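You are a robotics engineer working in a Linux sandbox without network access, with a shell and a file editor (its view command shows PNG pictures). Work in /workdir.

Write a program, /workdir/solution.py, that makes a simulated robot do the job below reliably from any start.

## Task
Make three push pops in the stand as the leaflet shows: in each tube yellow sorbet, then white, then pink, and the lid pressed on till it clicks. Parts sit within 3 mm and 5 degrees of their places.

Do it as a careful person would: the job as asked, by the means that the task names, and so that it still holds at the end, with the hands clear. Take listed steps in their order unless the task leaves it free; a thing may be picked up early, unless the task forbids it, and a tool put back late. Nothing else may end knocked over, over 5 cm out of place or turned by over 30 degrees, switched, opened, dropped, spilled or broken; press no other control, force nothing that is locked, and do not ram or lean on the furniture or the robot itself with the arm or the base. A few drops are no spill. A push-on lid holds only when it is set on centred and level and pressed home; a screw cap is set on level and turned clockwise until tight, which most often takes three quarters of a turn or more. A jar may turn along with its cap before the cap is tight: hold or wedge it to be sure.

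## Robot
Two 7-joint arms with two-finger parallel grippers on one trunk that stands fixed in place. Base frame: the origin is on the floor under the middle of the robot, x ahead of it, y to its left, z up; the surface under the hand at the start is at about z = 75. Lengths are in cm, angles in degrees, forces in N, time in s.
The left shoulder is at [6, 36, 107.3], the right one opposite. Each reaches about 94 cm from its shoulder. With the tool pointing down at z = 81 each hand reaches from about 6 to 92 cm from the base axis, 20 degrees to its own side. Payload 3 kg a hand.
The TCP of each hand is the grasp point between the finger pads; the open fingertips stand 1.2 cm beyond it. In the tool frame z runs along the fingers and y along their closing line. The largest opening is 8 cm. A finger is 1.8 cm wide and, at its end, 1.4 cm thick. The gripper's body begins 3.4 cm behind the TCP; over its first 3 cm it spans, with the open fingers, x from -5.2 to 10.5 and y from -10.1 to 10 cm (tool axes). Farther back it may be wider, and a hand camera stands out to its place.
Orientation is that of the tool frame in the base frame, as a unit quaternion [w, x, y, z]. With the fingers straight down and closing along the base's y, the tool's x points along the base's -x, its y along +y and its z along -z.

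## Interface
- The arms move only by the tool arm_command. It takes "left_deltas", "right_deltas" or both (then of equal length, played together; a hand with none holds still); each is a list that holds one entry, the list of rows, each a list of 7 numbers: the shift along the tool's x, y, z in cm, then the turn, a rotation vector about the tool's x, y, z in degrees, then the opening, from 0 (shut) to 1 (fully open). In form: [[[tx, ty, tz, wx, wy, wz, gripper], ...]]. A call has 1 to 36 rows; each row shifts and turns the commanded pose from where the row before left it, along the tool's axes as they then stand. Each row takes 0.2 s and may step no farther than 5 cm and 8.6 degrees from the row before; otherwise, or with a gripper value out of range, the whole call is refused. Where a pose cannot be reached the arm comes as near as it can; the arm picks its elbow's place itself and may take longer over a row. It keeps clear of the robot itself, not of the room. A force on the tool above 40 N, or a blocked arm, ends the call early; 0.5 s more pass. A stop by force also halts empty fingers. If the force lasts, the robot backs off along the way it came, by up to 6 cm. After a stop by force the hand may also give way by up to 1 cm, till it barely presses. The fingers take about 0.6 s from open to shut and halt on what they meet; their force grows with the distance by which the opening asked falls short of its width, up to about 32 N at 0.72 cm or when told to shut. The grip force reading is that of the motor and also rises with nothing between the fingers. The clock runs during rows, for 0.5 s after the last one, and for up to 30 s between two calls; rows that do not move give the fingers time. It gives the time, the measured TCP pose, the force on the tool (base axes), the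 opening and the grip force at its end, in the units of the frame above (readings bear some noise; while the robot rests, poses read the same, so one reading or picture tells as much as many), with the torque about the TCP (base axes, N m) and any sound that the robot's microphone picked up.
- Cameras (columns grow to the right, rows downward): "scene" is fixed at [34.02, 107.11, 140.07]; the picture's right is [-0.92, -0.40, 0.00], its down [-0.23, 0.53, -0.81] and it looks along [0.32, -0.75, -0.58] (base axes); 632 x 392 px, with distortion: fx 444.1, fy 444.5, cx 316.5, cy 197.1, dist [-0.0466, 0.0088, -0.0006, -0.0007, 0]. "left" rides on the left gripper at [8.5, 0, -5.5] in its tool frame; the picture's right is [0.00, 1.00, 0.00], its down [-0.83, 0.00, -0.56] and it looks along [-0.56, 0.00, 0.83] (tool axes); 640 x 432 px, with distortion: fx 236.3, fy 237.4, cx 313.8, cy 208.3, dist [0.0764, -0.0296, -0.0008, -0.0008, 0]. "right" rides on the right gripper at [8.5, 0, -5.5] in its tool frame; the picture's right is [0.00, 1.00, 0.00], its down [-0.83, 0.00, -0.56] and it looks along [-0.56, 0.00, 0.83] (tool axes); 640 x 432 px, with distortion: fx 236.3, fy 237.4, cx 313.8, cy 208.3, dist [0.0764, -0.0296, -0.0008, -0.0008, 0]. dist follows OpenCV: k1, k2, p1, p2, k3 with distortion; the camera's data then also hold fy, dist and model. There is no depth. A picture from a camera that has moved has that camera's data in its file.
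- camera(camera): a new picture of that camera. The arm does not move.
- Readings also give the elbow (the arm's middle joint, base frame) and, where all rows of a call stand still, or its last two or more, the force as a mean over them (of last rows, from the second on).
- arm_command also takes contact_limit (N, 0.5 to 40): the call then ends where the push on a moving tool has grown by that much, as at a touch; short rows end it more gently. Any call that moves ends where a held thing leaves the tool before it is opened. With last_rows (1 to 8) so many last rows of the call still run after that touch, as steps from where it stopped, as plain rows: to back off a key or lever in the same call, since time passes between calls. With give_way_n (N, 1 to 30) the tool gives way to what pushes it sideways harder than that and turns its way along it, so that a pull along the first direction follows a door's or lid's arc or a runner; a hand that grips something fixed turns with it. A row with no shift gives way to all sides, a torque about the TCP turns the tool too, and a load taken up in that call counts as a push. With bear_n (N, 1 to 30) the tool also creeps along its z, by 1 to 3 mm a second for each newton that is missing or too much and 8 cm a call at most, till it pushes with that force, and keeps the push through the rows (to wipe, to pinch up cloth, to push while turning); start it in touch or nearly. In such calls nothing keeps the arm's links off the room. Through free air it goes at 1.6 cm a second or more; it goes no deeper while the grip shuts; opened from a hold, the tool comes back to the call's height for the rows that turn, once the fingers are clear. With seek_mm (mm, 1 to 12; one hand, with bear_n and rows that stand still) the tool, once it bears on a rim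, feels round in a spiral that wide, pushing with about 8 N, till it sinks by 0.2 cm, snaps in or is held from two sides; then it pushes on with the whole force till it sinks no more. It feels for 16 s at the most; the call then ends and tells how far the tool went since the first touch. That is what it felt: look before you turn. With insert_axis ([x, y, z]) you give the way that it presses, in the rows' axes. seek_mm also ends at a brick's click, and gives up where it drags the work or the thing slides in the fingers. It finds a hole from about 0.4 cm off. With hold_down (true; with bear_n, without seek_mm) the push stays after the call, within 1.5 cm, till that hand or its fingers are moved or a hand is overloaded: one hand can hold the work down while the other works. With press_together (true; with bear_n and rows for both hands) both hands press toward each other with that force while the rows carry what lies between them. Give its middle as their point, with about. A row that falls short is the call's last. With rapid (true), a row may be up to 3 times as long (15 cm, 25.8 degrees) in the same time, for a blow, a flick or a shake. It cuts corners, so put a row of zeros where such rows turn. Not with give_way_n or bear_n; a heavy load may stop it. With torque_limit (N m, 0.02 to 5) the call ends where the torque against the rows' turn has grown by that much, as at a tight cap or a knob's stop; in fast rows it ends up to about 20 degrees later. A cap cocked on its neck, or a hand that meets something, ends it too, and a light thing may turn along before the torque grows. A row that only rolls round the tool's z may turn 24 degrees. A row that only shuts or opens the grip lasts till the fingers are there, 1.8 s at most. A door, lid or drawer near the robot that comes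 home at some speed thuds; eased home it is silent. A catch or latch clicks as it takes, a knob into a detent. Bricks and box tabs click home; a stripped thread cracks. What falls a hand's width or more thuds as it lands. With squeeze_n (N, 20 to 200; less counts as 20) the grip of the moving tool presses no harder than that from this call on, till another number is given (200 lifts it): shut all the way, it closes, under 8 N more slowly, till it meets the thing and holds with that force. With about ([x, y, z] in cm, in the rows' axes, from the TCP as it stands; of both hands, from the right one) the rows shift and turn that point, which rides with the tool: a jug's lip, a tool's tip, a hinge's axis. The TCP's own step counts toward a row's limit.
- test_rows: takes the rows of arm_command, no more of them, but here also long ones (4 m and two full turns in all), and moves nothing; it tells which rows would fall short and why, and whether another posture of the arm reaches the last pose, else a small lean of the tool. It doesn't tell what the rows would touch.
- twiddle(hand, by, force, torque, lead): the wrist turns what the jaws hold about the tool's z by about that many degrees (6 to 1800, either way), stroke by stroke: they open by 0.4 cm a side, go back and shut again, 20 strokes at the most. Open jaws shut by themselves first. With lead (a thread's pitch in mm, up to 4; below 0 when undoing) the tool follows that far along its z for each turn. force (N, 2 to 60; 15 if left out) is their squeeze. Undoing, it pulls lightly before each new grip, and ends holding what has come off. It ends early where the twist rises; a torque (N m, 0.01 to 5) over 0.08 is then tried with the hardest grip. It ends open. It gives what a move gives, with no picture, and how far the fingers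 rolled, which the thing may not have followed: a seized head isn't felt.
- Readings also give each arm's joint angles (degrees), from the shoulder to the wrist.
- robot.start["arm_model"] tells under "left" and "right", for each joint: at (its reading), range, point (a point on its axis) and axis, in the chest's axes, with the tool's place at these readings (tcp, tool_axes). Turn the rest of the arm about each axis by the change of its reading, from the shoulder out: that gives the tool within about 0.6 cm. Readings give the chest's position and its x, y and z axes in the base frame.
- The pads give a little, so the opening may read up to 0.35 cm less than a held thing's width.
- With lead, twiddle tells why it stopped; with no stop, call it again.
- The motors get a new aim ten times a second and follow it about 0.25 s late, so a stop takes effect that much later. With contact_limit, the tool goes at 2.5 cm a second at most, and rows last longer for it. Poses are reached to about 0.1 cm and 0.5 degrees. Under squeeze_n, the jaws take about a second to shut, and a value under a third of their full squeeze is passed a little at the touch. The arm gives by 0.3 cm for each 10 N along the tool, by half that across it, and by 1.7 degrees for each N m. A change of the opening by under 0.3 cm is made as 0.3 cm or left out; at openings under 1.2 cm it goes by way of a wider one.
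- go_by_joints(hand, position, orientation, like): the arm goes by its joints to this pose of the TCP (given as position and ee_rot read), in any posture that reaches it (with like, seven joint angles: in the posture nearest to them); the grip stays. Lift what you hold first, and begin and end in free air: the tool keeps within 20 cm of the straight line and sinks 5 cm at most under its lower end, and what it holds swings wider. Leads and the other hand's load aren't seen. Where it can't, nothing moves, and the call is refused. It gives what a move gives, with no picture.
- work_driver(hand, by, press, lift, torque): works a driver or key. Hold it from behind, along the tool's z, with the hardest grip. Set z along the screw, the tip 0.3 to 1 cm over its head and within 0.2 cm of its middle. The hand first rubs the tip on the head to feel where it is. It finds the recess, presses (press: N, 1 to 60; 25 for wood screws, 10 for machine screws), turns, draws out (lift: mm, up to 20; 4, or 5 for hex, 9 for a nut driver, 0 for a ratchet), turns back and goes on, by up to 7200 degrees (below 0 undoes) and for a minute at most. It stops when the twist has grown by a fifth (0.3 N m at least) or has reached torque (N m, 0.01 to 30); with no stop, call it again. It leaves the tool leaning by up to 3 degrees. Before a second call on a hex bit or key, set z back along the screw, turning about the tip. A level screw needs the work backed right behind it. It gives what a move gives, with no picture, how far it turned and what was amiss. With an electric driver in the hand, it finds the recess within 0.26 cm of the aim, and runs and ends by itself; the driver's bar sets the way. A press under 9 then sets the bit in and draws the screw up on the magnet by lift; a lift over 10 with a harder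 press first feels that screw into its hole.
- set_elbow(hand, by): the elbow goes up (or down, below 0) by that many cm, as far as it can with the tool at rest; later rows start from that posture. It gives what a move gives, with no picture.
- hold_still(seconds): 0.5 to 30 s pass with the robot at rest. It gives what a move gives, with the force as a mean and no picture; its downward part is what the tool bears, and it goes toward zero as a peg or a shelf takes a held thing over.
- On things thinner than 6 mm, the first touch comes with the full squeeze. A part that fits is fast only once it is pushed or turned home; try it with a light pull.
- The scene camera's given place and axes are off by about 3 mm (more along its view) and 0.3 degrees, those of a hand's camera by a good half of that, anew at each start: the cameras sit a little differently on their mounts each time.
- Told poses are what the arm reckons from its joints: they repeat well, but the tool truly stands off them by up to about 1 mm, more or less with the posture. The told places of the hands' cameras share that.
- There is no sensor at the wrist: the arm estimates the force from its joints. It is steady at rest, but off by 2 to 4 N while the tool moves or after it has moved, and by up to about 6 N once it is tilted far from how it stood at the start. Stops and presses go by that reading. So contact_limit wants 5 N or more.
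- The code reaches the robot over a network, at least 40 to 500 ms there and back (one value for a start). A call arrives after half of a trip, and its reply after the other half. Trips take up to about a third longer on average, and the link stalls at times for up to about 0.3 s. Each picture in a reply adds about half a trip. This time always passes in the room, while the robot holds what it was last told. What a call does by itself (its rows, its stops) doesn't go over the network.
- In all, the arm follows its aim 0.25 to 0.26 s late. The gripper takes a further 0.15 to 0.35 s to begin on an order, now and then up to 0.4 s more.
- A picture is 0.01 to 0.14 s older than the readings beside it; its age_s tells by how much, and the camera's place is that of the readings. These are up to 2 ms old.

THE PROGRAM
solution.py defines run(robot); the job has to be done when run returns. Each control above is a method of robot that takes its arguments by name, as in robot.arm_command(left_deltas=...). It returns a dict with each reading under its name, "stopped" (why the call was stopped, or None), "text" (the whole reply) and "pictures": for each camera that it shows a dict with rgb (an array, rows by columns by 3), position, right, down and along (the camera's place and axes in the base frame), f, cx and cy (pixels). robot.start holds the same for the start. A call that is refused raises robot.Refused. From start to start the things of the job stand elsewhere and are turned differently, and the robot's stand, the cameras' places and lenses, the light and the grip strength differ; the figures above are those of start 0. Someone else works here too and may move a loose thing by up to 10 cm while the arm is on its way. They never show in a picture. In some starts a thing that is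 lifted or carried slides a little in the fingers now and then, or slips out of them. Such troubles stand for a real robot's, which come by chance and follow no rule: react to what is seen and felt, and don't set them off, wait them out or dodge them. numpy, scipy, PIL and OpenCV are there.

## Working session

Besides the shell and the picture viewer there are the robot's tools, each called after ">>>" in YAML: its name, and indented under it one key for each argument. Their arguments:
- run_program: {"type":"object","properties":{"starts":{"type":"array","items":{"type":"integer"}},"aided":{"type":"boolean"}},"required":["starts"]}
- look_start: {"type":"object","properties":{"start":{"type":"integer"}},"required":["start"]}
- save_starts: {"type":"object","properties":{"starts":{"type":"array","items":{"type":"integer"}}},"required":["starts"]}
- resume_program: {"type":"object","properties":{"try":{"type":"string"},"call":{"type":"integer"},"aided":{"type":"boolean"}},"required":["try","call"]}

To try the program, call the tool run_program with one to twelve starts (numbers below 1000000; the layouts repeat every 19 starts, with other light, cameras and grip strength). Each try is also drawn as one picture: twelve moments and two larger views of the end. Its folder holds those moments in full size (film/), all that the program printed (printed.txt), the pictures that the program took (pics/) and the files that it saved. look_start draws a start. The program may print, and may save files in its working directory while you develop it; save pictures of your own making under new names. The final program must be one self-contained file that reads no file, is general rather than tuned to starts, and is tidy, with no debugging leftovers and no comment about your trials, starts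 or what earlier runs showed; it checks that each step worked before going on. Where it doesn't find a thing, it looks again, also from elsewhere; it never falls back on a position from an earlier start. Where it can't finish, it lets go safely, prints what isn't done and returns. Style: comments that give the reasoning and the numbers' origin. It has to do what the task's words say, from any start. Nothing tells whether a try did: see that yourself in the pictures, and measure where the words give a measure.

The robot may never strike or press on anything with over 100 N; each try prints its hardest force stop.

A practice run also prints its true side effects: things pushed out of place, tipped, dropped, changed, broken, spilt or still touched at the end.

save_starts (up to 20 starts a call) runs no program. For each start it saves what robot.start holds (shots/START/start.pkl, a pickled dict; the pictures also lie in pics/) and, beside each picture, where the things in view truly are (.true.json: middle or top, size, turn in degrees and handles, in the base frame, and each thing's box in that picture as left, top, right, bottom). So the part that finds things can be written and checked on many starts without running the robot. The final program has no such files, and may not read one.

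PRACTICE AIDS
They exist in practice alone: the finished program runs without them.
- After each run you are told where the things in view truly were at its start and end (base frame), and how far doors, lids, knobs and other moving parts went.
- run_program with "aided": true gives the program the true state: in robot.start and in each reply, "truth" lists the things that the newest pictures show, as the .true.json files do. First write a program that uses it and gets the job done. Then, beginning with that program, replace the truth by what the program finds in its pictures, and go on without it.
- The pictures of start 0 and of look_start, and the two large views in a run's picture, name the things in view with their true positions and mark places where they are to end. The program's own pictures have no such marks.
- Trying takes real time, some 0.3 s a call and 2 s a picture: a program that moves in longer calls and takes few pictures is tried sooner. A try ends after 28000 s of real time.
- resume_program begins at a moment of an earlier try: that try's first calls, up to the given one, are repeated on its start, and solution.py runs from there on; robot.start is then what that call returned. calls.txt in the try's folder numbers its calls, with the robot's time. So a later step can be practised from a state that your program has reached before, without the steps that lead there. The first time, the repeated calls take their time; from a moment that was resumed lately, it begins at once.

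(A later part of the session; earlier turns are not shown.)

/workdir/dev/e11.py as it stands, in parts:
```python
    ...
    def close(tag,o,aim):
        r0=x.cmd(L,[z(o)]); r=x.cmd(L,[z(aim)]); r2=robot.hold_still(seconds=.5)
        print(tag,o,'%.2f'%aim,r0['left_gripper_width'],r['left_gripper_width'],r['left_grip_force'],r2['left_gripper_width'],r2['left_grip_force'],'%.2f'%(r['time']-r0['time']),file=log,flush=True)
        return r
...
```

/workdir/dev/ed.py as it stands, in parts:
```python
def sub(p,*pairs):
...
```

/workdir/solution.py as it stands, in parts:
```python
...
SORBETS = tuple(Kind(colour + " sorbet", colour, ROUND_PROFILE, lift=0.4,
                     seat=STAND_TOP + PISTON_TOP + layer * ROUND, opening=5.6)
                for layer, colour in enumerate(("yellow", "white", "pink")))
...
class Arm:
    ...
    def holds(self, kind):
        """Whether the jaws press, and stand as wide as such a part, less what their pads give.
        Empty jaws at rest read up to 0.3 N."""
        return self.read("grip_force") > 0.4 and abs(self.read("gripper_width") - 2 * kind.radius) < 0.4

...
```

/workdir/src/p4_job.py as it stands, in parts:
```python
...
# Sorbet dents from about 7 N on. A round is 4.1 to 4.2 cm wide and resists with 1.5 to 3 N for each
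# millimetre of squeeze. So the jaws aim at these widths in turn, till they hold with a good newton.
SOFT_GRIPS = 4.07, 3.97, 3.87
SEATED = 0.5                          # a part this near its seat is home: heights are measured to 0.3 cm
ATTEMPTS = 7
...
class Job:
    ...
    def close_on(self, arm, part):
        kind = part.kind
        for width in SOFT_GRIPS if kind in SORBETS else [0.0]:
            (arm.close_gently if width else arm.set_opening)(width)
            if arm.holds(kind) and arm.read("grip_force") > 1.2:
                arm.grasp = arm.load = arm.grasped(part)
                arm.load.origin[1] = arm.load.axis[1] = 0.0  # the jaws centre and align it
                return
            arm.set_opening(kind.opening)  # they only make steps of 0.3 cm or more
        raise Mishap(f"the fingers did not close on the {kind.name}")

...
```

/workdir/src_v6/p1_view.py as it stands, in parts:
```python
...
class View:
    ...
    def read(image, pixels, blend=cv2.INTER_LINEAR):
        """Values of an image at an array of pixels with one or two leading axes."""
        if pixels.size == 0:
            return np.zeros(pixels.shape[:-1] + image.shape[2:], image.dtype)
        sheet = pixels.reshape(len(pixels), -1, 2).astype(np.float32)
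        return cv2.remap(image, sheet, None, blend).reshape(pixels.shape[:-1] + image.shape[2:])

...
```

```bash
cd /workdir/runs; ls -d 0[2-4]*/ | wc -l; grep -H "attempt\|Not done" 02[0-9]_*/printed.txt 03[67]_*/printed.txt 046*/printed.txt | sed 's#/printed.txt:# #' | cut -c1-170 | grep -v "is not where it was" | head -70
```

```text
84
021_start0 Not done: the pink sorbet could not be put in place 3
021_start8 Not done: the lid could not be put in place 3
022_start10 pink sorbet for place 2, attempt 1: the fingers did not close on the pink sorbet
022_start4 Not done: pop 3 lacks its tube and what follows.
022_start4 yellow sorbet for place 1, attempt 1: the yellow sorbet sits badly in the fingers
022_start4 yellow sorbet for place 1, attempt 2: the yellow sorbet sits badly in the fingers
022_start4 yellow sorbet for place 1, attempt 3: the yellow sorbet sits badly in the fingers
022_start4 yellow sorbet for place 1, attempt 4: the yellow sorbet sits badly in the fingers
022_start4 yellow sorbet for place 1, attempt 5: the yellow sorbet sits badly in the fingers
022_start4 yellow sorbet for place 1, attempt 6: the yellow sorbet sits badly in the fingers
022_start4 yellow sorbet for place 1, attempt 7: the yellow sorbet sits badly in the fingers
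022_start4 Not done: pop 1 lacks its yellow sorbet and what follows.
022_start4 yellow sorbet for place 2, attempt 1: the yellow sorbet sits badly in the fingers
022_start4 yellow sorbet for place 2, attempt 2: the yellow sorbet sits badly in the fingers
022_start4 yellow sorbet for place 2, attempt 3: the yellow sorbet sits badly in the fingers
022_start4 yellow sorbet for place 2, attempt 4: the yellow sorbet sits badly in the fingers
022_start4 yellow sorbet for place 2, attempt 5: the yellow sorbet sits badly in the fingers
022_start4 yellow sorbet for place 2, attempt 6: the yellow sorbet sits badly in the fingers
022_start4 yellow sorbet for place 2, attempt 7: the yellow sorbet sits badly in the fingers
022_start4 Not done: pop 2 lacks its yellow sorbet and what follows.
022_start5 yellow sorbet for place 2, attempt 1: the yellow sorbet has slipped out of the fingers
022_start5 lid for place 3, attempt 1: the fingers met something on the way to the lid
022_start5 lid for place 3, attempt 2: the left arm stopped: it fell short
022_start6 tube for place 1, attempt 1: the stick missed its hole
022_start6 yellow sorbet for place 2, attempt 1: the yellow sorbet has slipped out of the fingers
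022_start6 yellow sorbet for place 2, attempt 2: the yellow sorbet has slipped out of the fingers
022_start6 yellow sorbet for place 3, attempt 1: no yellow sorbet is in sight
022_start6 yellow sorbet for place 3, attempt 2: no yellow sorbet is in sight
022_start6 yellow sorbet for place 3, attempt 3: no yellow sorbet is in sight
022_start6 yellow sorbet for place 3, attempt 4: no yellow sorbet is in sight
022_start6 yellow sorbet for place 3, attempt 5: no yellow sorbet is in sight
022_start6 yellow sorbet for place 3, attempt 6: no yellow sorbet is in sight
022_start6 yellow sorbet for place 3, attempt 7: no yellow sorbet is in sight
022_start6 Not done: pop 3 lacks its yellow sorbet and what follows.
022_start6 pink sorbet for place 1, attempt 2: the stand is not in sight
022_start6 pink sorbet for place 2, attempt 1: the pink sorbet has slipped out of the fingers
022_start6 Not done: pop 1 lacks its lid and what follows.
022_start6 Not done: pop 2 lacks its lid and what follows.
022_start7 pink sorbet for place 3, attempt 1: the pink sorbet sits badly in the fingers
022_start8 white sorbet for place 2, attempt 1: the white sorbet has slipped out of the fingers
022_start8 white sorbet for place 2, attempt 2: the white sorbet has slipped out of the fingers
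022_start8 lid for place 2, attempt 1: the left arm stopped: it fell short
022_start8 lid for place 2, attempt 2: the left arm stopped: it fell short
022_start8 lid for place 3, attempt 1: the left arm stopped: it fell short
022_start9 tube for place 1, attempt 1: the stick missed its hole
022_start9 tube for place 3, attempt 1: the stick missed its hole
025_start50 lid for place 2, attempt 1: the fingers met something on the way to the lid
025_start50 lid for place 3, attempt 1: the fingers met something on the way to the lid
025_start51 white sorbet for place 1, attempt 1: the white sorbet sits badly in the fingers
025_start53 lid for place 1, attempt 1: the left arm stopped: stopped in row 7 (left hand): the held thing left the tool; the commanded pose is now the measured one
025_start55 lid for place 3, attempt 1: the right arm has no clear way
025_start55 lid for place 3, attempt 2: the right arm has no clear way
025_start55 lid for place 3, attempt 3: the right arm has no clear way
025_start55 lid for place 3, attempt 4: the right arm has no clear way
025_start55 lid for place 3, attempt 5: the right arm has no clear way
025_start55 lid for place 3, attempt 6: the right arm has no clear way
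025_start55 lid for place 3, attempt 7: the right arm has no clear way
025_start55 Not done: pop 3 lacks its lid and what follows.
025_start56 yellow sorbet for place 1, attempt 1: the left arm stopped: stopped in row 5 (left hand): the held thing left the tool; the commanded pose is now the measured
025_start57 lid for place 1, attempt 1: the lid did not go over the rim
026_start60 white sorbet for place 3, attempt 2: dropped on purpose
026_start60 pink sorbet for place 1, attempt 1: dropped on purpose
026_start60 pink sorbet for place 2, attempt 1: dropped on purpose
026_start60 pink sorbet for place 3, attempt 1: dropped on purpose
026_start60 lid for place 1, attempt 1: dropped on purpose
026_start60 lid for place 2, attempt 1: dropped on purpose
026_start60 lid for place 3, attempt 1: dropped on purpose
026_start60 Not done: pop 3 lacks its lid and what follows.
026_start61 tube for place 1, attempt 1: dropped on purpose
026_start61 tube for place 3, attempt 1: dropped on purpose
```

```bash
cd /workdir/dev; python3 - <<'E'
from ed import sub
sub('src/p4_job.py',
('''# millimetre of squeeze. So the jaws aim at these widths in turn, till they hold with a good newton.
SOFT_GRIPS = 4.07, 3.97, 3.87
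''','''# millimetre of squeeze. So the jaws aim at these widths in turn, till they hold with enough force.
SOFT_GRIPS = 4.07, 3.97, 3.87
ENOUGH_GRIP = 1.2                     # four times the weight of a round of 30 cubic centimetres
'''),
('''        for width in SOFT_GRIPS if kind in SORBETS else [0.0]:
            (arm.close_gently if width else arm.set_opening)(width)
            if arm.holds(kind) and arm.read("grip_force") > 1.2:
''','''        close, widths = (arm.close_gently, SOFT_GRIPS) if kind in SORBETS else (arm.set_opening, [0.0])
        for width in widths:
            close(width)
            if arm.holds(kind) and arm.read("grip_force") > ENOUGH_GRIP:
'''))
E
cd ..; ./build.sh; awk 'length>110 {print FILENAME": "FNR": "length}' solution.py; python3 -m pyflakes solution.py 2>&1 | head; grep -n -i "debug\|trial\|start [0-9]\|open(\|pickle\|truth\|TODO" solution.py; cat src/p1_view.py
```

```text
1622 lines
python3.13: No module named pyflakes
# ---------------------------------------------------------------------------------------------
# Pictures
# ---------------------------------------------------------------------------------------------
class View:
    """One picture of a hand camera, with the geometry that is needed to measure in it."""

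    HAND_ROW = 398                    # the gripper's body fills the picture below this row

    def __init__(self, picture, tcp, tool_axes, opening, mount):
        self.picture, self.tcp, self.tool_axes = picture, tcp, tool_axes
        self.remount(mount)
        self.rgb = cv2.GaussianBlur(picture["rgb"].astype(np.float32), (0, 0), 0.7)
        logs = np.log(self.rgb + 8)   # the offset keeps grain in dark spots from reading as hue
        self.shade = logs[..., 1]
        hue = logs[..., [0, 2]] - logs[..., [1]]
        grey = (np.linalg.norm(hue, axis=-1) < 0.3) & (self.rgb[..., 1] > 50)
        self.hue = hue - (np.median(hue[grey], axis=0) if grey.any() else 0)
        self.hue = np.ascontiguousarray(self.hue, np.float32)
        self.open = np.ones(self.shade.shape, np.uint8)
        self.open[self.HAND_ROW:] = 0
        self.open[:3], self.open[:, :3], self.open[:, -3:] = 0, 0, 0
        for piece in finger_pieces(opening):
            self.hide(tcp + piece @ tool_axes.T)

    def remount(self, mount):
        """Correct the camera's told place by a shift and a turn, both along its own axes."""
        told = np.array([self.picture[key] for key in ("right", "down", "along")], float)
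        self.eye = np.array(self.picture["position"]) + mount[:3] @ told
        self.axes = turn(mount[3:], 1.0) @ told

    def project(self, points):
        """Pixels of points, by OpenCV's lens model. What is far outside the view goes to -1000."""
        lens = self.picture
        k1, k2, p1, p2, k3 = lens["dist"]
        local = (points - self.eye) @ self.axes.T
        depth = np.maximum(local[..., 2], 1e-6)
        x, y = local[..., 0] / depth, local[..., 1] / depth
        r2 = x * x + y * y
        scale = 1 + r2 * (k1 + r2 * (k2 + r2 * k3))
        u = (x * scale + 2 * p1 * x * y + p2 * (r2 + 2 * x * x)) * lens["f"] + lens["cx"]
        v = (y * scale + p1 * (r2 + 2 * y * y) + 2 * p2 * x * y) * lens["fy"] + lens["cy"]
        return np.where((r2 < 2.6)[..., None], np.stack([u, v], -1), -1000.0)

    def hide(self, points):
        """Leave out the part of the picture that a convex thing with these corners covers."""
        pixels = self.project(points)
        pixels = pixels[pixels[:, 0] > -1000]
        if len(pixels) > 2:
            hull = cv2.convexHull(np.round(pixels).astype(np.int32))
            cv2.fillConvexPoly(self.open, hull, 0)
            cv2.polylines(self.open, [hull], True, 0, 5)

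    @staticmethod
    def read(image, pixels, blend=cv2.INTER_LINEAR):
        """Values of an image at an array of pixels with one or two leading axes."""
        if pixels.size == 0:
            return np.zeros(pixels.shape[:-1] + image.shape[2:], image.dtype)
        sheet = pixels.reshape(len(pixels), -1, 2).astype(np.float32)
        return cv2.remap(image, sheet, None, blend).reshape(pixels.shape[:-1] + image.shape[2:])

    def sees(self, pixels):
        return self.read(self.open, pixels, cv2.INTER_NEAREST) > 0

    def shows(self, colour, pixels, gain=1.0):
        """Where the hue, times a gain, is nearer to this colour's than to any other."""
        gaps = np.linalg.norm(gain * self.read(self.hue, pixels)[..., None, :] - list(HUES.values()), axis=-1)
        return (gaps.argmin(-1) == list(HUES).index(colour)) & self.sees(pixels)

    def share(self, colour, points):
        """The share of those points in sight that show the colour, even if glare has paled it to a
        quarter; 0 if most are out of sight."""
        pixels = self.project(points)
        seen, shown = self.sees(pixels), self.shows(colour, pixels, 1.0 if colour == "white" else 2.2)
        return shown.sum() / seen.sum() if seen.mean() > 0.4 else 0.0

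    def normals(self, points, tangents):
        pixels = self.project(points)
        along = unit(self.project(points + 0.01 * tangents) - pixels)
        return pixels, along[..., ::-1] * [1, -1]

    def contrast(self, pixels, normals):
        """Change of colour across a would-be edge, in grey levels a pixel."""
        step = self.read(self.rgb, pixels + 0.75 * normals) - self.read(self.rgb, pixels - 0.75 * normals)
        return np.linalg.norm(step, axis=-1) / (1.5 * np.sqrt(3))

    def nearest_edges(self, pixels, normals, reach):
        """For each pixel: how far along its normal the likeliest edge lies, and how sure that is."""
        offsets = np.arange(-reach - 0.5, reach + 0.6, 0.5)
        across = normals[:, None]
        profile = self.contrast(pixels[:, None] + offsets[:, None] * across, across)
        before, middle, after = profile[:, :-2], profile[:, 1:-1], profile[:, 2:]
        peaks = middle * ((middle >= before) & (middle > after))
        best = (peaks * np.exp(-0.5 * (offsets[1:-1] / reach) ** 2)).argmax(1)
        pick = np.arange(len(best)), best
        bend = np.minimum(before[pick] - 2 * middle[pick] + after[pick], -1e-6)
        between = np.clip(0.5 * (before[pick] - after[pick]) / bend, -0.5, 0.5)
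        return offsets[1:-1][best] + 0.5 * between, sureness(peaks[pick])


def sureness(contrast):
    """0 to 1. Grain gives about 1 grey level a pixel, the faintest true edges about 3."""
    return contrast ** 2 / (contrast ** 2 + 9.0)


# ---------------------------------------------------------------------------------------------
# Outlines: the edges of a thing as (points, tangents, which of them the camera can see)
# ---------------------------------------------------------------------------------------------
def join(parts):
    return tuple(np.concatenate(column) for column in zip(*parts))


def only(condition, outline):
    return outline[0], outline[1], outline[2] & condition


def line(a, b, count, visible=True):
    points = a + np.linspace(0.08, 0.92, count)[:, None] * (b - a)
    return points, np.tile(unit(b - a), (count, 1)), np.full(count, visible)


def spokes(axis, count):
    """Unit vectors evenly round an axis."""
    first = unit(np.cross(axis, [0.6, 0.0, 0.8] if abs(axis[2]) < 0.5 else [1.0, 0.0, 0.0]))
    angles = np.linspace(0, 2 * np.pi, count, endpoint=False)[:, None]
    return np.cos(angles) * first + np.sin(angles) * np.cross(axis, first)


def disc_points(centre, axis, radius):
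    rings = [centre + share * radius * spokes(axis, 16) for share in (0.3, 0.65, 1.0)]
    return np.concatenate(rings)


def turned_points(profile, origin, axis):
    return np.concatenate([origin + h * axis + r * spokes(axis, 20) for h, r in profile])


def turned_outline(profile, origin, axis, eye, count=40):
    """The silhouette of a convex turned shape: its circles where they part a face that is turned to
    the eye from one that is not, and the two flanks of its straight parts."""
    out = spokes(axis, count)
    bands = list(zip(profile, profile[1:]))
    faces = [-axis] + [(h1 - h0) * out + (r0 - r1) * axis for (h0, r0), (h1, r1) in bands] + [axis]
    parts = []
    for i, (h, r) in enumerate(profile):
        points = origin + h * axis + r * out
        facing = [((eye - points) * face).sum(-1) > 0 for face in faces[i:i + 2]]
        parts.append((points, np.cross(axis, out), facing[0] != facing[1]))
    toward = eye - origin - ((eye - origin) @ axis) * axis
    for (h0, r0), (h1, r1) in bands:
        if r0 == r1:
            cos = min(r0 / np.linalg.norm(toward), 1.0)
            for sin in np.sqrt(1 - cos * cos) * np.array([1, -1]):
                flank = origin + r0 * (cos * unit(toward) + sin * np.cross(axis, unit(toward)))
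                parts.append(line(flank + h0 * axis, flank + h1 * axis, int(3 * (h1 - h0)) + 1, cos < 1))
    return join(parts)


def tube_outline(origin, axis, eye):
    points, tangents, visible = turned_outline(STICK_PROFILE, origin, axis, eye, count=10)
    # The cup's white floor hides the stick's root from the mouth's side.
    rise, root = (eye - origin) @ axis, (points - origin) @ axis
    crossing = points + (eye - points) * (root / np.minimum(root - rise, -1e-6))[:, None]
    visible &= (rise < 0) | (np.linalg.norm(crossing - origin, axis=-1) > TUBE_RADIUS + 0.1)
    mouth = turned_outline(CUP_PROFILE[1:], origin, axis, eye, count=32)
    # From the mouth's side the flanks are faint, and the piston hides the far half of the floor's rim.
    piston = turned_outline(((PISTON_TOP, PISTON_RADIUS),), origin, axis, eye)
    floor = turned_outline(CUP_PROFILE[:1], origin, axis, eye)
    near = ((eye - floor[0]) * (floor[0] - origin)).sum(-1) > 0
    cup = turned_outline(CUP_PROFILE, origin, axis, eye, count=1)
    return join([(points, tangents, visible), mouth, only(rise > 0, piston),
                 only(near | (rise <= 0), floor), only(rise <= 0, cup)])


def stand_edges():
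    """Edges of the stand's base and plate in its own frame: points, tangents, and for each point
    the two faces that meet there, as their outward normals times their widths."""
    parts = []
    for box in STAND_BOXES[[0, 3]]:
        ends, size = corners(*box), box[1] - box[0]
        for a, b in combinations(ends, 2):
            if (a != b).sum() == 1:
                points, tangents, _ = line(a, b, int(np.linalg.norm(b - a) / 0.7) + 1)
                level = np.flatnonzero(a == b)
                faces = np.diag(np.sign(a - box.mean(0)))[level] * size[level[::-1], None]
                parts.append((points, tangents, np.tile(faces, (len(points), 1, 1))))
    return join(parts)


STAND_EDGES = stand_edges()
# From afar, the two edges of a face that looks under 5 pixels wide are easily confused, and they are
# better left out. Close up, the tubes hide so much that every edge is needed.
NARROW_FACE = 0.02                    # radians


def stand_outline(centre, yaw, fills, eye, least_face=0.0):
    """The stand's silhouette and its empty holes. fills tells how high the view is blocked over
    each hole."""
    axes = turn(UP, yaw)
    eye = (eye - centre) @ axes
    points, tangents, faces = STAND_EDGES
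    rays = np.where(np.abs(eye - points) < 1e-9, 1e-9, eye - points)
    widths = (faces * rays[:, None]).sum(-1) / (rays * rays).sum(-1, keepdims=True)
    visible = (widths.max(1) > least_face) & (widths.min(1) < 0)
    for low, high in STAND_BOXES:     # slab test against the slightly shrunk box
        a, b = (low + 0.02 - points) / rays, (high - 0.02 - points) / rays
        enter, leave = np.minimum(a, b).max(1), np.maximum(a, b).min(1)
        visible &= (enter > leave) | (leave < 0)
    holes = np.outer([-1, 0, 1], [HOLE_PITCH, 0, 0])
    for hole, fill in zip(holes, fills):
        for h in np.arange(fill, 0, -1.0):
            crossing = points + rays * ((h - points[:, 2]) / rays[:, 2])[:, None]
            visible &= np.linalg.norm((crossing - hole)[:, :2], axis=-1) > TUBE_RADIUS + 0.3
    rims = [only(fill == 0, turned_outline(((0.0, HOLE_RADIUS),), hole, UP, eye, count=20))
            for hole, fill in zip(holes, fills)]
    points, tangents, visible = join([(points, tangents, visible), *rims])
    return centre + points @ axes.T, tangents @ axes.T, visible


# ---------------------------------------------------------------------------------------------
# Fitting outlines to pictures
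# ---------------------------------------------------------------------------------------------
def best_shift(view, outline, shifts):
    """Of some shifts of an outline, the one that lays it best on edges, and how well (0 to 1)."""
    points, tangents, visible = outline
    pixels, normals = view.normals(points[visible], tangents[visible])
    if view.sees(pixels).sum() < 6:
        return np.zeros(3), 0.0
    pixels = view.project(points[visible] + shifts[:, None])
    seen = view.sees(pixels)
    merit = (sureness(view.contrast(pixels, normals)) * seen).sum(1)
    merit /= np.maximum(seen.sum(1), 0.7 * seen.sum(1).max())
    return shifts[merit.argmax()], merit.max()


def level_shifts(view, point, reach):
    """Level shifts within reach, about 1.5 pixels apart as seen at that point."""
    step = max(1.5 * np.linalg.norm(point - view.eye) / view.picture["f"], reach / 25)
    return grid((-reach, -reach, 0), (reach, reach, 0), step).reshape(-1, 3)


def fit(views, model, start, prior, spread, reaches=(3.0, 2.0, 1.5, 1.5)):
    """Adjust a model's numbers till its outline lies on the edges in the pictures.

    model(numbers, view) gives the outline. Each number is drawn to its prior, within about its
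    spread. Returns the numbers and the share of the outline in sight that found an edge.
    """
    numbers, prior, spread = (np.array(v, float) for v in (start, prior, spread))
    support = 0.0
    for reach in reaches:
        slopes, gaps, weights = [], [], []
        for view in views:
            nudged = [view.project(model(numbers + 1e-3 * nudge, view)[0]) for nudge in np.eye(len(numbers))]
            points, tangents, visible = model(numbers, view)
            pixels, normals = view.normals(points, tangents)
            use = visible & view.sees(pixels)
            gap, weight = view.nearest_edges(pixels[use], normals[use], reach)
            slopes.append((((np.array(nudged) - pixels) * normals).sum(-1).T / 1e-3)[use])
            gaps.append(gap)
            weights.append(weight)
        slopes, gaps, weights = (np.concatenate(v) for v in (slopes, gaps, weights))
        if len(gaps) < 12:
            return numbers, 0.0
        step = np.zeros(len(numbers))
        for _ in range(4):            # least squares in which stray edges count ever less
            trust = weights / (1 + ((gaps - slopes @ step) / (0.35 * reach)) ** 2)
            step = np.linalg.solve((slopes.T * trust) @ slopes + np.diag(spread ** -2.0),
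                                   (slopes.T * trust) @ gaps + (prior - numbers) / spread ** 2)
        numbers = numbers + step
        support = float(np.mean(weights * (np.abs(gaps - slopes @ step) < 1.0)))
    return numbers, support
```

```bash
cd /workdir; cat src/p2_find.py; sed -n 198,330p src/p3_move.py
```

```text
# ---------------------------------------------------------------------------------------------
# Finding things
# ---------------------------------------------------------------------------------------------
@dataclass(eq=False)
class Part:
    kind: Kind
    origin: np.ndarray
    axis: np.ndarray
    support: float = 1.0              # the share of its outline that was found in the picture

    def outline(self, eye):
        if self.kind is TUBE:
            return tube_outline(self.origin, self.axis, eye)
        return turned_outline(self.kind.profile, self.origin, self.axis, eye, count=60)

    def points(self):
        return turned_points(self.kind.profile, self.origin, self.axis)

    def hide_in(self, view):
        """Leave it out of a picture, band by band, since a tube is not convex."""
        for band in zip(self.kind.profile, self.kind.profile[1:]):
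            view.hide(turned_points(band, self.origin, self.axis))

    def distance(self, points):
        profile = self.kind.profile
        gaps = [cylinder_distance(points, self.origin + h0 * self.axis, self.axis, max(r0, r1), h1 - h0)
                for (h0, r0), (h1, r1) in zip(profile, profile[1:]) if h1 > h0]
        return np.min(gaps, axis=0)

    def moved(self, shift, rotation=np.eye(3)):
        """The part turned about the frame's origin and then shifted."""
        return Part(self.kind, rotation @ self.origin + shift, rotation @ self.axis, self.support)


@dataclass(eq=False)
class Stand:
    centre: np.ndarray                # the middle of its top face
    yaw: float
    support: float = 1.0

    def hole(self, index):
        return self.centre + (index - 1) * HOLE_PITCH * heading(self.yaw)


@dataclass(eq=False)
class Leaflet:
    foot: np.ndarray                  # the middle of its lower edge
    yaw: float                        # the way it leans

    def axes(self):
        """Columns: into its back, along its foot, up its face."""
        return turn(UP, self.yaw) @ turn([0, 1, 0], LEAFLET_LEAN)

    def face(self):
        half = LEAFLET_WIDTH / 2
        return self.foot + grid((0, -half, 0), (0, half, LEAFLET_HEIGHT), 3).reshape(-1, 3) @ self.axes().T


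class Plan:
    """A level square of the room, sampled evenly, so that a shape looks alike all over it."""

    def __init__(self, middle, reach, z, step):
        self.points = grid(at_height(middle, z) - [reach, reach, 0],
                           at_height(middle, z) + [reach, reach, 0], step)[:, :, 0]
        self.step = self.points[1, 0, 0] - self.points[0, 0, 0]

    def mean(self, layer, inside, size, yaw=0.0):
        """Mean of a layer over a shape about each point; inside(along, across) gives the shape."""
        cells = int(size / self.step) + 1
        x, y = np.mgrid[-cells:cells + 1, -cells:cells + 1] * self.step
        cos, sin, _ = heading(yaw)
        kernel = inside(cos * x + sin * y, cos * y - sin * x).astype(np.float32)
        return cv2.filter2D(layer.astype(np.float32), -1, kernel / kernel.sum())

    def peaks(self, score, least, gap, count):
        """Cells of the highest scores, at least a gap apart."""
        score, found = score.copy(), []
        while len(found) < count and score.max() > least:
            found.append(np.unravel_index(score.argmax(), score.shape))
            score[np.linalg.norm(self.points - self.points[found[-1]], axis=-1) < gap] = -np.inf
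        return found


def distinct(parts):
    """Of several sightings of one part, keep the best. A tube goes by the middle of its stick,
    which is also shared by a sighting that has the cup at the wrong end."""
    def mark(part):
        return part.origin + part.axis * part.kind.profile[0][0] / 2

    kept = []
    for part in sorted(parts, key=lambda p: -p.support):
        if all(apart(mark(part), mark(other)) > 3 for other in kept):
            kept.append(part)
    return kept


def measure_disc(view, kind, place, reach):
    """Fit a disc that lies flat within reach of a place; None if there is no such disc. The tray and
    the camera's own error each leave its height open by some 2 mm."""
    def model(numbers, _):
        return Part(kind, numbers, UP).outline(view.eye)

    origin = at_height(place, kind.rests_at)
    level = level_shifts(view, origin, reach)
    shifts = np.concatenate([level + rise * UP for rise in (-0.4, -0.2, 0, 0.2, 0.4)])
    start = origin + best_shift(view, model(origin, view), shifts)[0]
    found, support = fit([view], model, start, at_height(start, origin[2]), (2, 2, 0.2))
    face = disc_points(found + kind.height * UP, UP, kind.radius - 0.5)
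    if support < 0.5 or view.share(kind.colour, face) < 0.7 or abs(found[2] - origin[2]) > 0.8:
        return None
    return Part(kind, at_height(found, max(found[2], TABLE)), UP, support)


def find_discs(view, kind, middle, reach):
    """The discs of one kind that lie flat within reach of a place."""
    plan = Plan(middle, reach + 4, kind.rests_at + kind.height, 0.25)
    pixels = view.project(plan.points)
    seen, hue = view.sees(pixels), view.shows(kind.colour, pixels)

    def face(layer):
        return plan.mean(layer, lambda x, y: np.hypot(x, y) < kind.radius - 0.3, 3)

    def ring(layer):
        def inside(x, y):
            return np.abs(np.hypot(x, y) - kind.radius - 0.6) < 0.35
        return plan.mean(layer * seen, inside, 4) / np.maximum(plan.mean(seen, inside, 4), 0.1)

    # A coloured disc stands out by its hue, a white one by being about a third brighter.
    layer, least = (view.read(view.shade, pixels), 0.08) if kind.colour == "white" else (hue, 0.4)
    score = np.where(face(hue) > 0.85, face(layer) - ring(layer), 0)
    found = [measure_disc(view, kind, plan.points[cell], 0.8) for cell in plan.peaks(score, least, 3.5, 12)]
    return distinct(d for d in found if d and apart(d.origin, middle) < reach)


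def align_stand(view, stand, fills, reach, swing, least_face=0.0):
    """The place within reach, and the turn within swing, that lay the stand's outline best on edges."""
    shifts, tries = level_shifts(view, stand.centre, reach), []
    for yaw in stand.yaw + np.arange(-swing, swing + 0.1, min(swing / 8, 1.0)):
        shift, merit = best_shift(view, stand_outline(stand.centre, yaw, fills, view.eye, least_face), shifts)
        tries.append(Stand(stand.centre + shift, yaw, merit))
    return max(tries, key=lambda s: s.support)


def measure_stand(view, stand, fills, least_face=0.0):
    """Fit the stand within 1 cm of a place. Its long edges also match when it has been moved along
    them, so its support is that of its long or its short edges, whichever is less."""
    def model(numbers, _):
        return stand_outline(at_height(numbers, STAND_TOP), numbers[2], fills, view.eye, least_face)

    stand = align_stand(view, stand, fills, 1.0, 3.0, least_face)
    start = (stand.centre[0], stand.centre[1], stand.yaw)
    (*centre, yaw), _ = fit([view], model, start, start, (1, 1, 3), (1.5, 1.5))
    outline = stand_outline(at_height(centre, STAND_TOP), yaw, fills, view.eye)
    long = np.abs(outline[1] @ heading(yaw)) > 0.7
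    support = min(best_shift(view, only(edges, outline), np.zeros((1, 3)))[1] for edges in (long, ~long))
    return Stand(at_height(centre, STAND_TOP), yaw, support)


def find_stand(views, middle, fills, last):
    """Search for the stand as two wooden patches, its base and its plate, that lie one over the other
    in all views. Then settle it on its edges. It looks alike from both ends, so its turn is counted
    from where it was last seen, and the holes keep their numbers."""
    yaws = (last.yaw if last else 0.0) + np.arange(-90, 90, 5)
    scores = 0
    for length, width, level in STAND_BOXES[[0, 3], 1]:
        plan = Plan(middle, 45, STAND_TOP + level, 0.5)
        pixels = [view.project(plan.points) for view in views]
        seen = sum(view.sees(p) for view, p in zip(views, pixels))
        wood = sum(view.shows("wood", p) | view.shows("yellow", p) for view, p in zip(views, pixels))
        wood = wood / np.maximum(seen, 2)
        scores += np.array([plan.mean(wood, lambda x, y: (np.abs(x) < length) & (np.abs(y) < width), 13, yaw)
                            for yaw in yaws]) / 2
    guesses = [Stand(plan.points[cell], yaws[scores[:, cell[0], cell[1]].argmax()])
               for cell in plan.peaks(scores.max(0), 0.25, 5, 3)]
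    found = []
    for guess in guesses + ([last] if last else []):
        view = max(views, key=lambda v: v.sees(v.project(disc_points(guess.centre, UP, 12))).sum()
                   - np.linalg.norm(v.eye - guess.centre) / 10)
        found.append(measure_stand(view, align_stand(view, guess, fills, 3.5, 16.0), fills, NARROW_FACE))
    best = max(found, key=lambda s: s.support, default=None)
    return best if best and best.support > 0.55 else None


def measure_hole(view, centre):
    """Fit an empty hole of the stand within 1.5 cm of a place; None if no dark hole is there."""
    def model(numbers, _):
        return turned_outline(((0.0, HOLE_RADIUS),), at_height(numbers, STAND_TOP), UP, view.eye, count=30)

    start = centre + best_shift(view, model(centre, view), level_shifts(view, centre, 1.5))[0]
    numbers, support = fit([view], model, start[:2], start[:2], (1, 1))
    found = at_height(numbers, STAND_TOP)
    inside, around = (np.median(view.read(view.shade, view.project(found + radius * spokes(UP, 12))))
                      for radius in (0.5 * HOLE_RADIUS, 1.7 * HOLE_RADIUS))
    return found if support > 0.6 and inside < around - 0.3 else None


def stick_shows(view, origin, axis):
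    """Of a stick's length in sight, the share that is grey and brighter than what lies to both sides."""
    core = origin - np.linspace(1.5, STICK - 0.6, 14)[:, None] * axis
    aside = 0.85 * unit(np.cross(axis, view.eye - core))
    middle, left, right = (view.read(view.shade, view.project(core + side * aside)) for side in (0, 1, -1))
    pixels = view.project(core)
    bright = (middle > np.maximum(left, right) + 0.04) & view.shows("white", pixels)
    return bright.sum() / max(view.sees(pixels).sum(), 5)


def measure_tube(view, tube, reach):
    """Fit a tube that lies level near the given place; None if there is no such tube."""
    def model(numbers, _):
        return tube_outline(numbers[:3], heading(numbers[3]), view.eye)

    across = np.cross(UP, tube.axis)
    shifts = level_shifts(view, tube.origin, reach)
    shifts = shifts[np.abs(shifts @ across) < 0.7]
    tries = []
    for yaw in bearing(tube.axis) + np.arange(-6, 6.1, 1.5):
        origin = tube.origin + (heading(yaw) - tube.axis) * STICK / 2  # turned about the stick's middle
        shift, merit = best_shift(view, tube_outline(origin, heading(yaw), view.eye), shifts)
        tries.append((merit, np.append(origin + shift, yaw)))
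    start = max(tries, key=lambda t: t[0])[1]
    prior = np.append(at_height(start, TUBE.rests_at), start[3])
    numbers, support = fit([view], model, start, prior, (2, 2, 0.4, 10))
    found = Part(TUBE, numbers[:3], heading(numbers[3]), support)
    # A stick alone does not tell at which end the cup is.
    cup = view.project(turned_points(((0.0, 2.0), (2.0, 2.0)), found.origin, found.axis))
    if support > 0.45 and view.sees(cup).mean() > 0.9 and stick_shows(view, found.origin, found.axis) > 0.7:
        return found
    return None


def find_tubes(view, middle, reach):
    """The lying tubes whose cups begin within reach of a place. The white stick gives them away."""
    plan = Plan(middle, reach + STICK + 2, TUBE.rests_at, 0.2)
    pixels = view.project(plan.points)
    shade, grey = view.read(view.shade, pixels), view.shows("white", pixels)
    yaws = np.arange(0, 180, 7.5)
    scores = []
    for yaw in yaws:
        def strip(layer, side):
            return plan.mean(layer, lambda x, y: (np.abs(x) < 2.2) & (np.abs(y - side) < 0.25), 3, yaw)
        ridge = strip(shade, 0) - np.maximum(strip(shade, 0.95), strip(shade, -0.95))
        scores.append(ridge * (strip(grey, 0) > 0.95))
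    scores = np.array(scores)
    found = []
    for cell in plan.peaks(scores.max(0), 0.08, 3.5, 12):
        yaw = yaws[scores[:, cell[0], cell[1]].argmax()]
        for axis in (heading(yaw), -heading(yaw)):
            found.append(measure_tube(view, Part(TUBE, plan.points[cell] + axis * STICK / 2, axis), 2.0))
    return [t for t in distinct(filter(None, found)) if apart(t.origin, middle) < reach]


def find_parts(view, kind, middle, reach):
    return find_tubes(view, middle, reach) if kind is TUBE else find_discs(view, kind, middle, reach)


def measure_part(view, part, reach):
    if part.kind is TUBE:
        return measure_tube(view, part, reach)
    return measure_disc(view, part.kind, part.origin, reach)


def measure_held(view, grasp, width):
    """Fit a part between jaws of that width; grasp is the part as it was taken, in the tool frame.
    Flat pads let it slide along them and swing about their closing line, but hardly twist."""
    kind, eye, jaws = grasp.kind, (view.eye - view.tcp) @ view.tool_axes, np.array([0.0, 1.0, 0.0])
    # A round is squashed to the jaws' width plus what the pads give; unheeded, that reads as distance.
    squash = min((width + 0.08) / (2 * kind.radius), 1.0) if kind in SORBETS else 1.0

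    def slid(numbers):
        return grasp.moved(numbers[:3], turn(jaws, numbers[3]) @ turn(np.cross(jaws, grasp.axis), numbers[4]))

    def model(numbers, _):
        points, tangents, visible = slid(numbers).outline(eye)
        return view.tcp + points * [1, numbers[5], 1] @ view.tool_axes.T, tangents @ view.tool_axes.T, visible

    def settle(shifts, swing, twist, spread):
        numbers = np.array([0, 0, 0, swing, twist, squash])
        numbers[:3] = best_shift(view, model(numbers, view), shifts @ view.tool_axes.T)[0] @ view.tool_axes
        numbers, support = fit([view], model, numbers, numbers, spread)
        return replace(slid(numbers), support=support)

    # One picture hardly tells a shift along its rays from a swing, so the fit keeps near the grasp,
    # and a real slide has to explain the picture clearly better.
    twists = (-3.0, -1.5, 0.0, 1.5, 3.0) if kind is TUBE else (0.0,)
    kept = max((settle(np.zeros((1, 3)), 0.0, twist, (0.2, 0.2, 0.03, 0.5, 1.0, 0.01)) for twist in twists),
               key=lambda part: part.support)
    if kept.support > 0.85:
        return kept
    shifts = grid((-1.5, 0, -1.5), (1.5, 0, 1.5), 0.08).reshape(-1, 3)
    tries = [(-0.1 - 0.002 * abs(swing), settle(shifts, swing, 0.0, (0.3, 0.2, 0.3, 3.0, 1.0, 0.01)))
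             for swing in np.arange(-60, 61, 5)]
    return max([(0.0, kept), *tries], key=lambda t: t[0] + t[1].support)[1]


def measure_seated(view, kind, hole):
    """Seen down a hole's axis: how far above its seat a part is, or None if it is not on top there.
    The height shows in how large it looks."""
    def model(numbers, _):
        return Part(kind, numbers, UP).outline(view.eye)

    seat = at_height(hole, kind.seat)
    if view.share(kind.colour, disc_points(seat + kind.cover * UP, UP, 1.5)) < 0.6:
        return None
    shifts = grid((-0.3, -0.3, -0.5), (0.3, 0.3, MOUTH - seat[2]), 0.1).reshape(-1, 3)
    start = seat + best_shift(view, model(seat, view), shifts)[0]
    found, support = fit([view], model, start, start, (0.2, 0.2, 0.5))
    return found[2] - seat[2] if support > 0.5 else np.inf


def find_leaflet(views, middle):
    """The leaflet's foot is a long step from the grey table up to white paper, facing the robot."""
    plan = Plan(middle, 45, TABLE, 0.5)
    steps, counts = 0, 0
    for view in views:
        before, behind = (view.project(plan.points + [dx, 0, 0]) for dx in (-0.5, 0.5))
        seen = view.sees(before) & view.sees(behind)
        step = np.clip(view.read(view.shade, behind) - view.read(view.shade, before), -0.15, 0.15)
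        steps += step * (view.shows("white", before) & view.shows("white", behind))
        counts += seen
    steps /= np.maximum(counts, 1)
    yaws = np.arange(-20, 20.1, 1)
    half = LEAFLET_WIDTH / 2
    scores = np.array([plan.mean(steps, lambda x, y: (np.abs(x) < 0.5) & (np.abs(y) < half), half + 1, yaw)
                       for yaw in yaws])
    scores *= (plan.points[..., 0] > middle[0]) & (np.abs(plan.points[..., 1] - middle[1]) < 20)
    for cell in plan.peaks(scores.max(0), 0.06, 1, 1):
        return Leaflet(plan.points[cell], yaws[scores[:, cell[0], cell[1]].argmax()])
    return None


def bare_table(views, plan):
    """For each point of a plan, the radius of plain table round it: grey and without edges in
    at least one view, which sees past whatever hides it in the others."""
    bare = np.zeros(plan.points.shape[:2], bool)
    for view in views:
        pixels = view.project(plan.points)
        shade = ndimage.gaussian_filter(view.read(view.shade, pixels), 0.7)
        slope = np.hypot(*np.gradient(shade, plan.step))
        bare |= ndimage.binary_erosion(view.shows("white", pixels) & (slope < 0.06))
    return ndimage.distance_transform_edt(np.pad(bare, 1))[1:-1, 1:-1] * plan.step


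        self.take_bearings()
        picture = self.robot.camera(camera=self.side)["pictures"][self.side]
        return View(picture, *self.measured(), self.read("gripper_width"), self.mount)

    def carried(self, pose):
        """The load in the base frame when the tool is at a pose."""
        return self.load.moved(pose.position, pose.axes)

    def grasped(self, part):
        """A part of the room in the tool frame."""
        position, axes = self.measured()
        return part.moved(-position).moved(0.0, axes.T)

    def hull(self, pose):
        """Points of the hand behind the fingers, and of the forearm's middle line. The elbow stays
        up, so the straight line to the shoulder is the forearm's lowest course."""
        wrist = self.wrist(pose)
        forearm = wrist + np.arange(0, 25, 4)[:, None] * unit(self.shoulder - wrist)
        return pose.position + HAND_POINTS @ pose.axes.T, forearm


# ---------------------------------------------------------------------------------------------
# The room as far as it is known, and ways through it
# ---------------------------------------------------------------------------------------------
class Room:
    def __init__(self):
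        self.stand = self.leaflet = None
        self.loose = []               # the parts that still lie about
        self.pops = [[], [], []]      # the kinds that are in place at each hole
        self.bare = None              # a plan of the table and the radius of bare table at each point

    def fills(self):
        """How high over each hole the view is blocked: by the piston, the sorbet or the lid."""
        return [pop[-1].seat + pop[-1].cover - STAND_TOP if pop else 0.0 for pop in self.pops]

    def standing(self):
        """The tubes in the stand and the lids on them."""
        return [Part(kind, at_height(self.stand.hole(i), kind.seat), UP) for i, pop in enumerate(self.pops)
                for kind in (TUBE, LID) if kind in pop]

    def screen(self, view, within=np.inf):
        """Leave the leaflet's drawings, the stand and its tubes out of a search for loose parts,
        as far as they are within some distance of the camera."""
        shapes = [self.stand.centre + grid(*box, 1.5).reshape(-1, 3) @ turn(UP, self.stand.yaw).T
                  for box in STAND_BOXES[[0, 3]]]
        shapes += [turned_points(((0.0, LID.radius), (CUP + 0.2, LID.radius)), self.stand.hole(i), UP)
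                   for i, pop in enumerate(self.pops) if pop]
        for points in shapes + ([self.leaflet.face()] if self.leaflet else []):
            view.hide(points[np.linalg.norm(points - view.eye, axis=-1) < within])
        return view

    def distance(self, points, spare=None):
        """Distance of points from the nearest thing on the table, but for one that is to be touched."""
        gaps = [np.full(len(points), np.inf)]
        if self.stand:
            axes = turn(UP, self.stand.yaw)
            gaps += [box_distance(points, self.stand.centre, axes, *box) for box in STAND_BOXES]
        if self.leaflet:              # with 1 cm for the error of its place, and 15 cm for what props it up
            half = LEAFLET_WIDTH / 2 + 1
            gaps.append(box_distance(points, self.leaflet.foot, self.leaflet.axes(),
                                     (-0.7, -half, 0), (15, half, LEAFLET_HEIGHT)))
        gaps += [part.distance(points) for part in self.loose + self.standing()
                 if spare is None or apart(part.origin, spare) > 2]
        return np.min(gaps, axis=0)

    def clearance(self, arm, poses, opening, spare=None):
        """The least room to spare for the arm at some poses; below 0 if it comes too near."""
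        hand, forearm = (np.concatenate(v) for v in zip(*map(arm.hull, poses)))
        finger = np.concatenate(finger_pieces(opening))
        fingers = np.concatenate([pose.position + finger @ pose.axes.T for pose in poses])
        # Where the table is not bare, the tray's rim or the rack may stand up to 1.3 cm high.
        low = hand[hand[:, 2] < TABLE + 2.0]
        if len(low) and (low[:, 2] < TABLE + 0.7 + 1.3 * (self.bare_radius(low) < 0.5)).any():
            return -1.0
        return min(self.distance(fingers, spare).min() * 2, self.distance(hand, spare).min() - 0.6,
                   min(self.distance(forearm).min(), forearm[:, 2].min() - TABLE) - arm.LINK_RADIUS)

    def bare_radius(self, points):
        plan, radii = self.bare
        cells = (points - plan.points[0, 0])[:, :2].T / plan.step
        return ndimage.map_coordinates(radii, cells, order=1)

    def route(self, arm, goal):
        """A way from the arm's pose to a goal, or None: up, across and down, no higher than needed.
        Far out only some attitudes are in reach, so there it may have to swing in to turn."""
        opening = max(arm.opening, arm.read("gripper_width"))
        for height in TABLE + np.array([0, 15, 22, 27, 32]):
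            for radius in (np.inf, 68, 56):
                ends = [pose.above(height) for pose in (arm.pose, goal)]
                inner = [pose.moved(min(radius - apart(pose.position, arm.shoulder), 0)
                                    * heading(arm.azimuth(pose.position))) for pose in ends]
                across = [ends[0], *between([ends[0], *inner, ends[1]], 3.0, 12.0)]
                if min(arm.slack(pose) for pose in across) < min(arm.slack(arm.pose), 0):
                    continue
                room = self.clearance(arm, across, opening)
                if arm.load:
                    load = np.concatenate([arm.carried(pose).points() for pose in across])
                    room = min(room, self.distance(load).min())
                if room > 1.5:
                    return [ends[0], *inner, ends[1], goal]
        return None

    def choose(self, arm, options, opening, spare=None):
        """Of some manoeuvres, each a cost and the poses to pass, take the cheapest that the arm can
        reach and that keeps clear. Returns the way to its first pose, and its poses."""
        queue = []
        for cost, poses in options:
            first = arm.unwound(poses[0])
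            poses = [replace(pose, yaw=pose.yaw + first.yaw - poses[0].yaw) for pose in poses]
            slack = min(arm.slack(pose) for pose in poses)
            if slack > 0:
                queue.append((cost + 8 * max(2.5 - slack, 0), len(queue), False, poses))
        heapq.heapify(queue)
        asked = 0
        while queue and asked < 60:   # the dear checks are made only for what is still the cheapest
            cost, number, clear, poses = heapq.heappop(queue)
            if clear:
                way = self.route(arm, poses[0])
                if way and arm.can(way + poses[1:]):
                    return way, poses
                asked += 1
            else:
                room = self.clearance(arm, [poses[0], *between(poses, 2.0, 12.0)], opening, spare)
                if room > -0.5:       # the hand's margin is used up only where nothing else will do
                    cost += 30 * max(1.2 - room, 0) + 1000 * max(-room, 0)
                    heapq.heappush(queue, (cost, number, True, poses))
        raise Mishap(f"the {arm.side} arm has no clear way")
```

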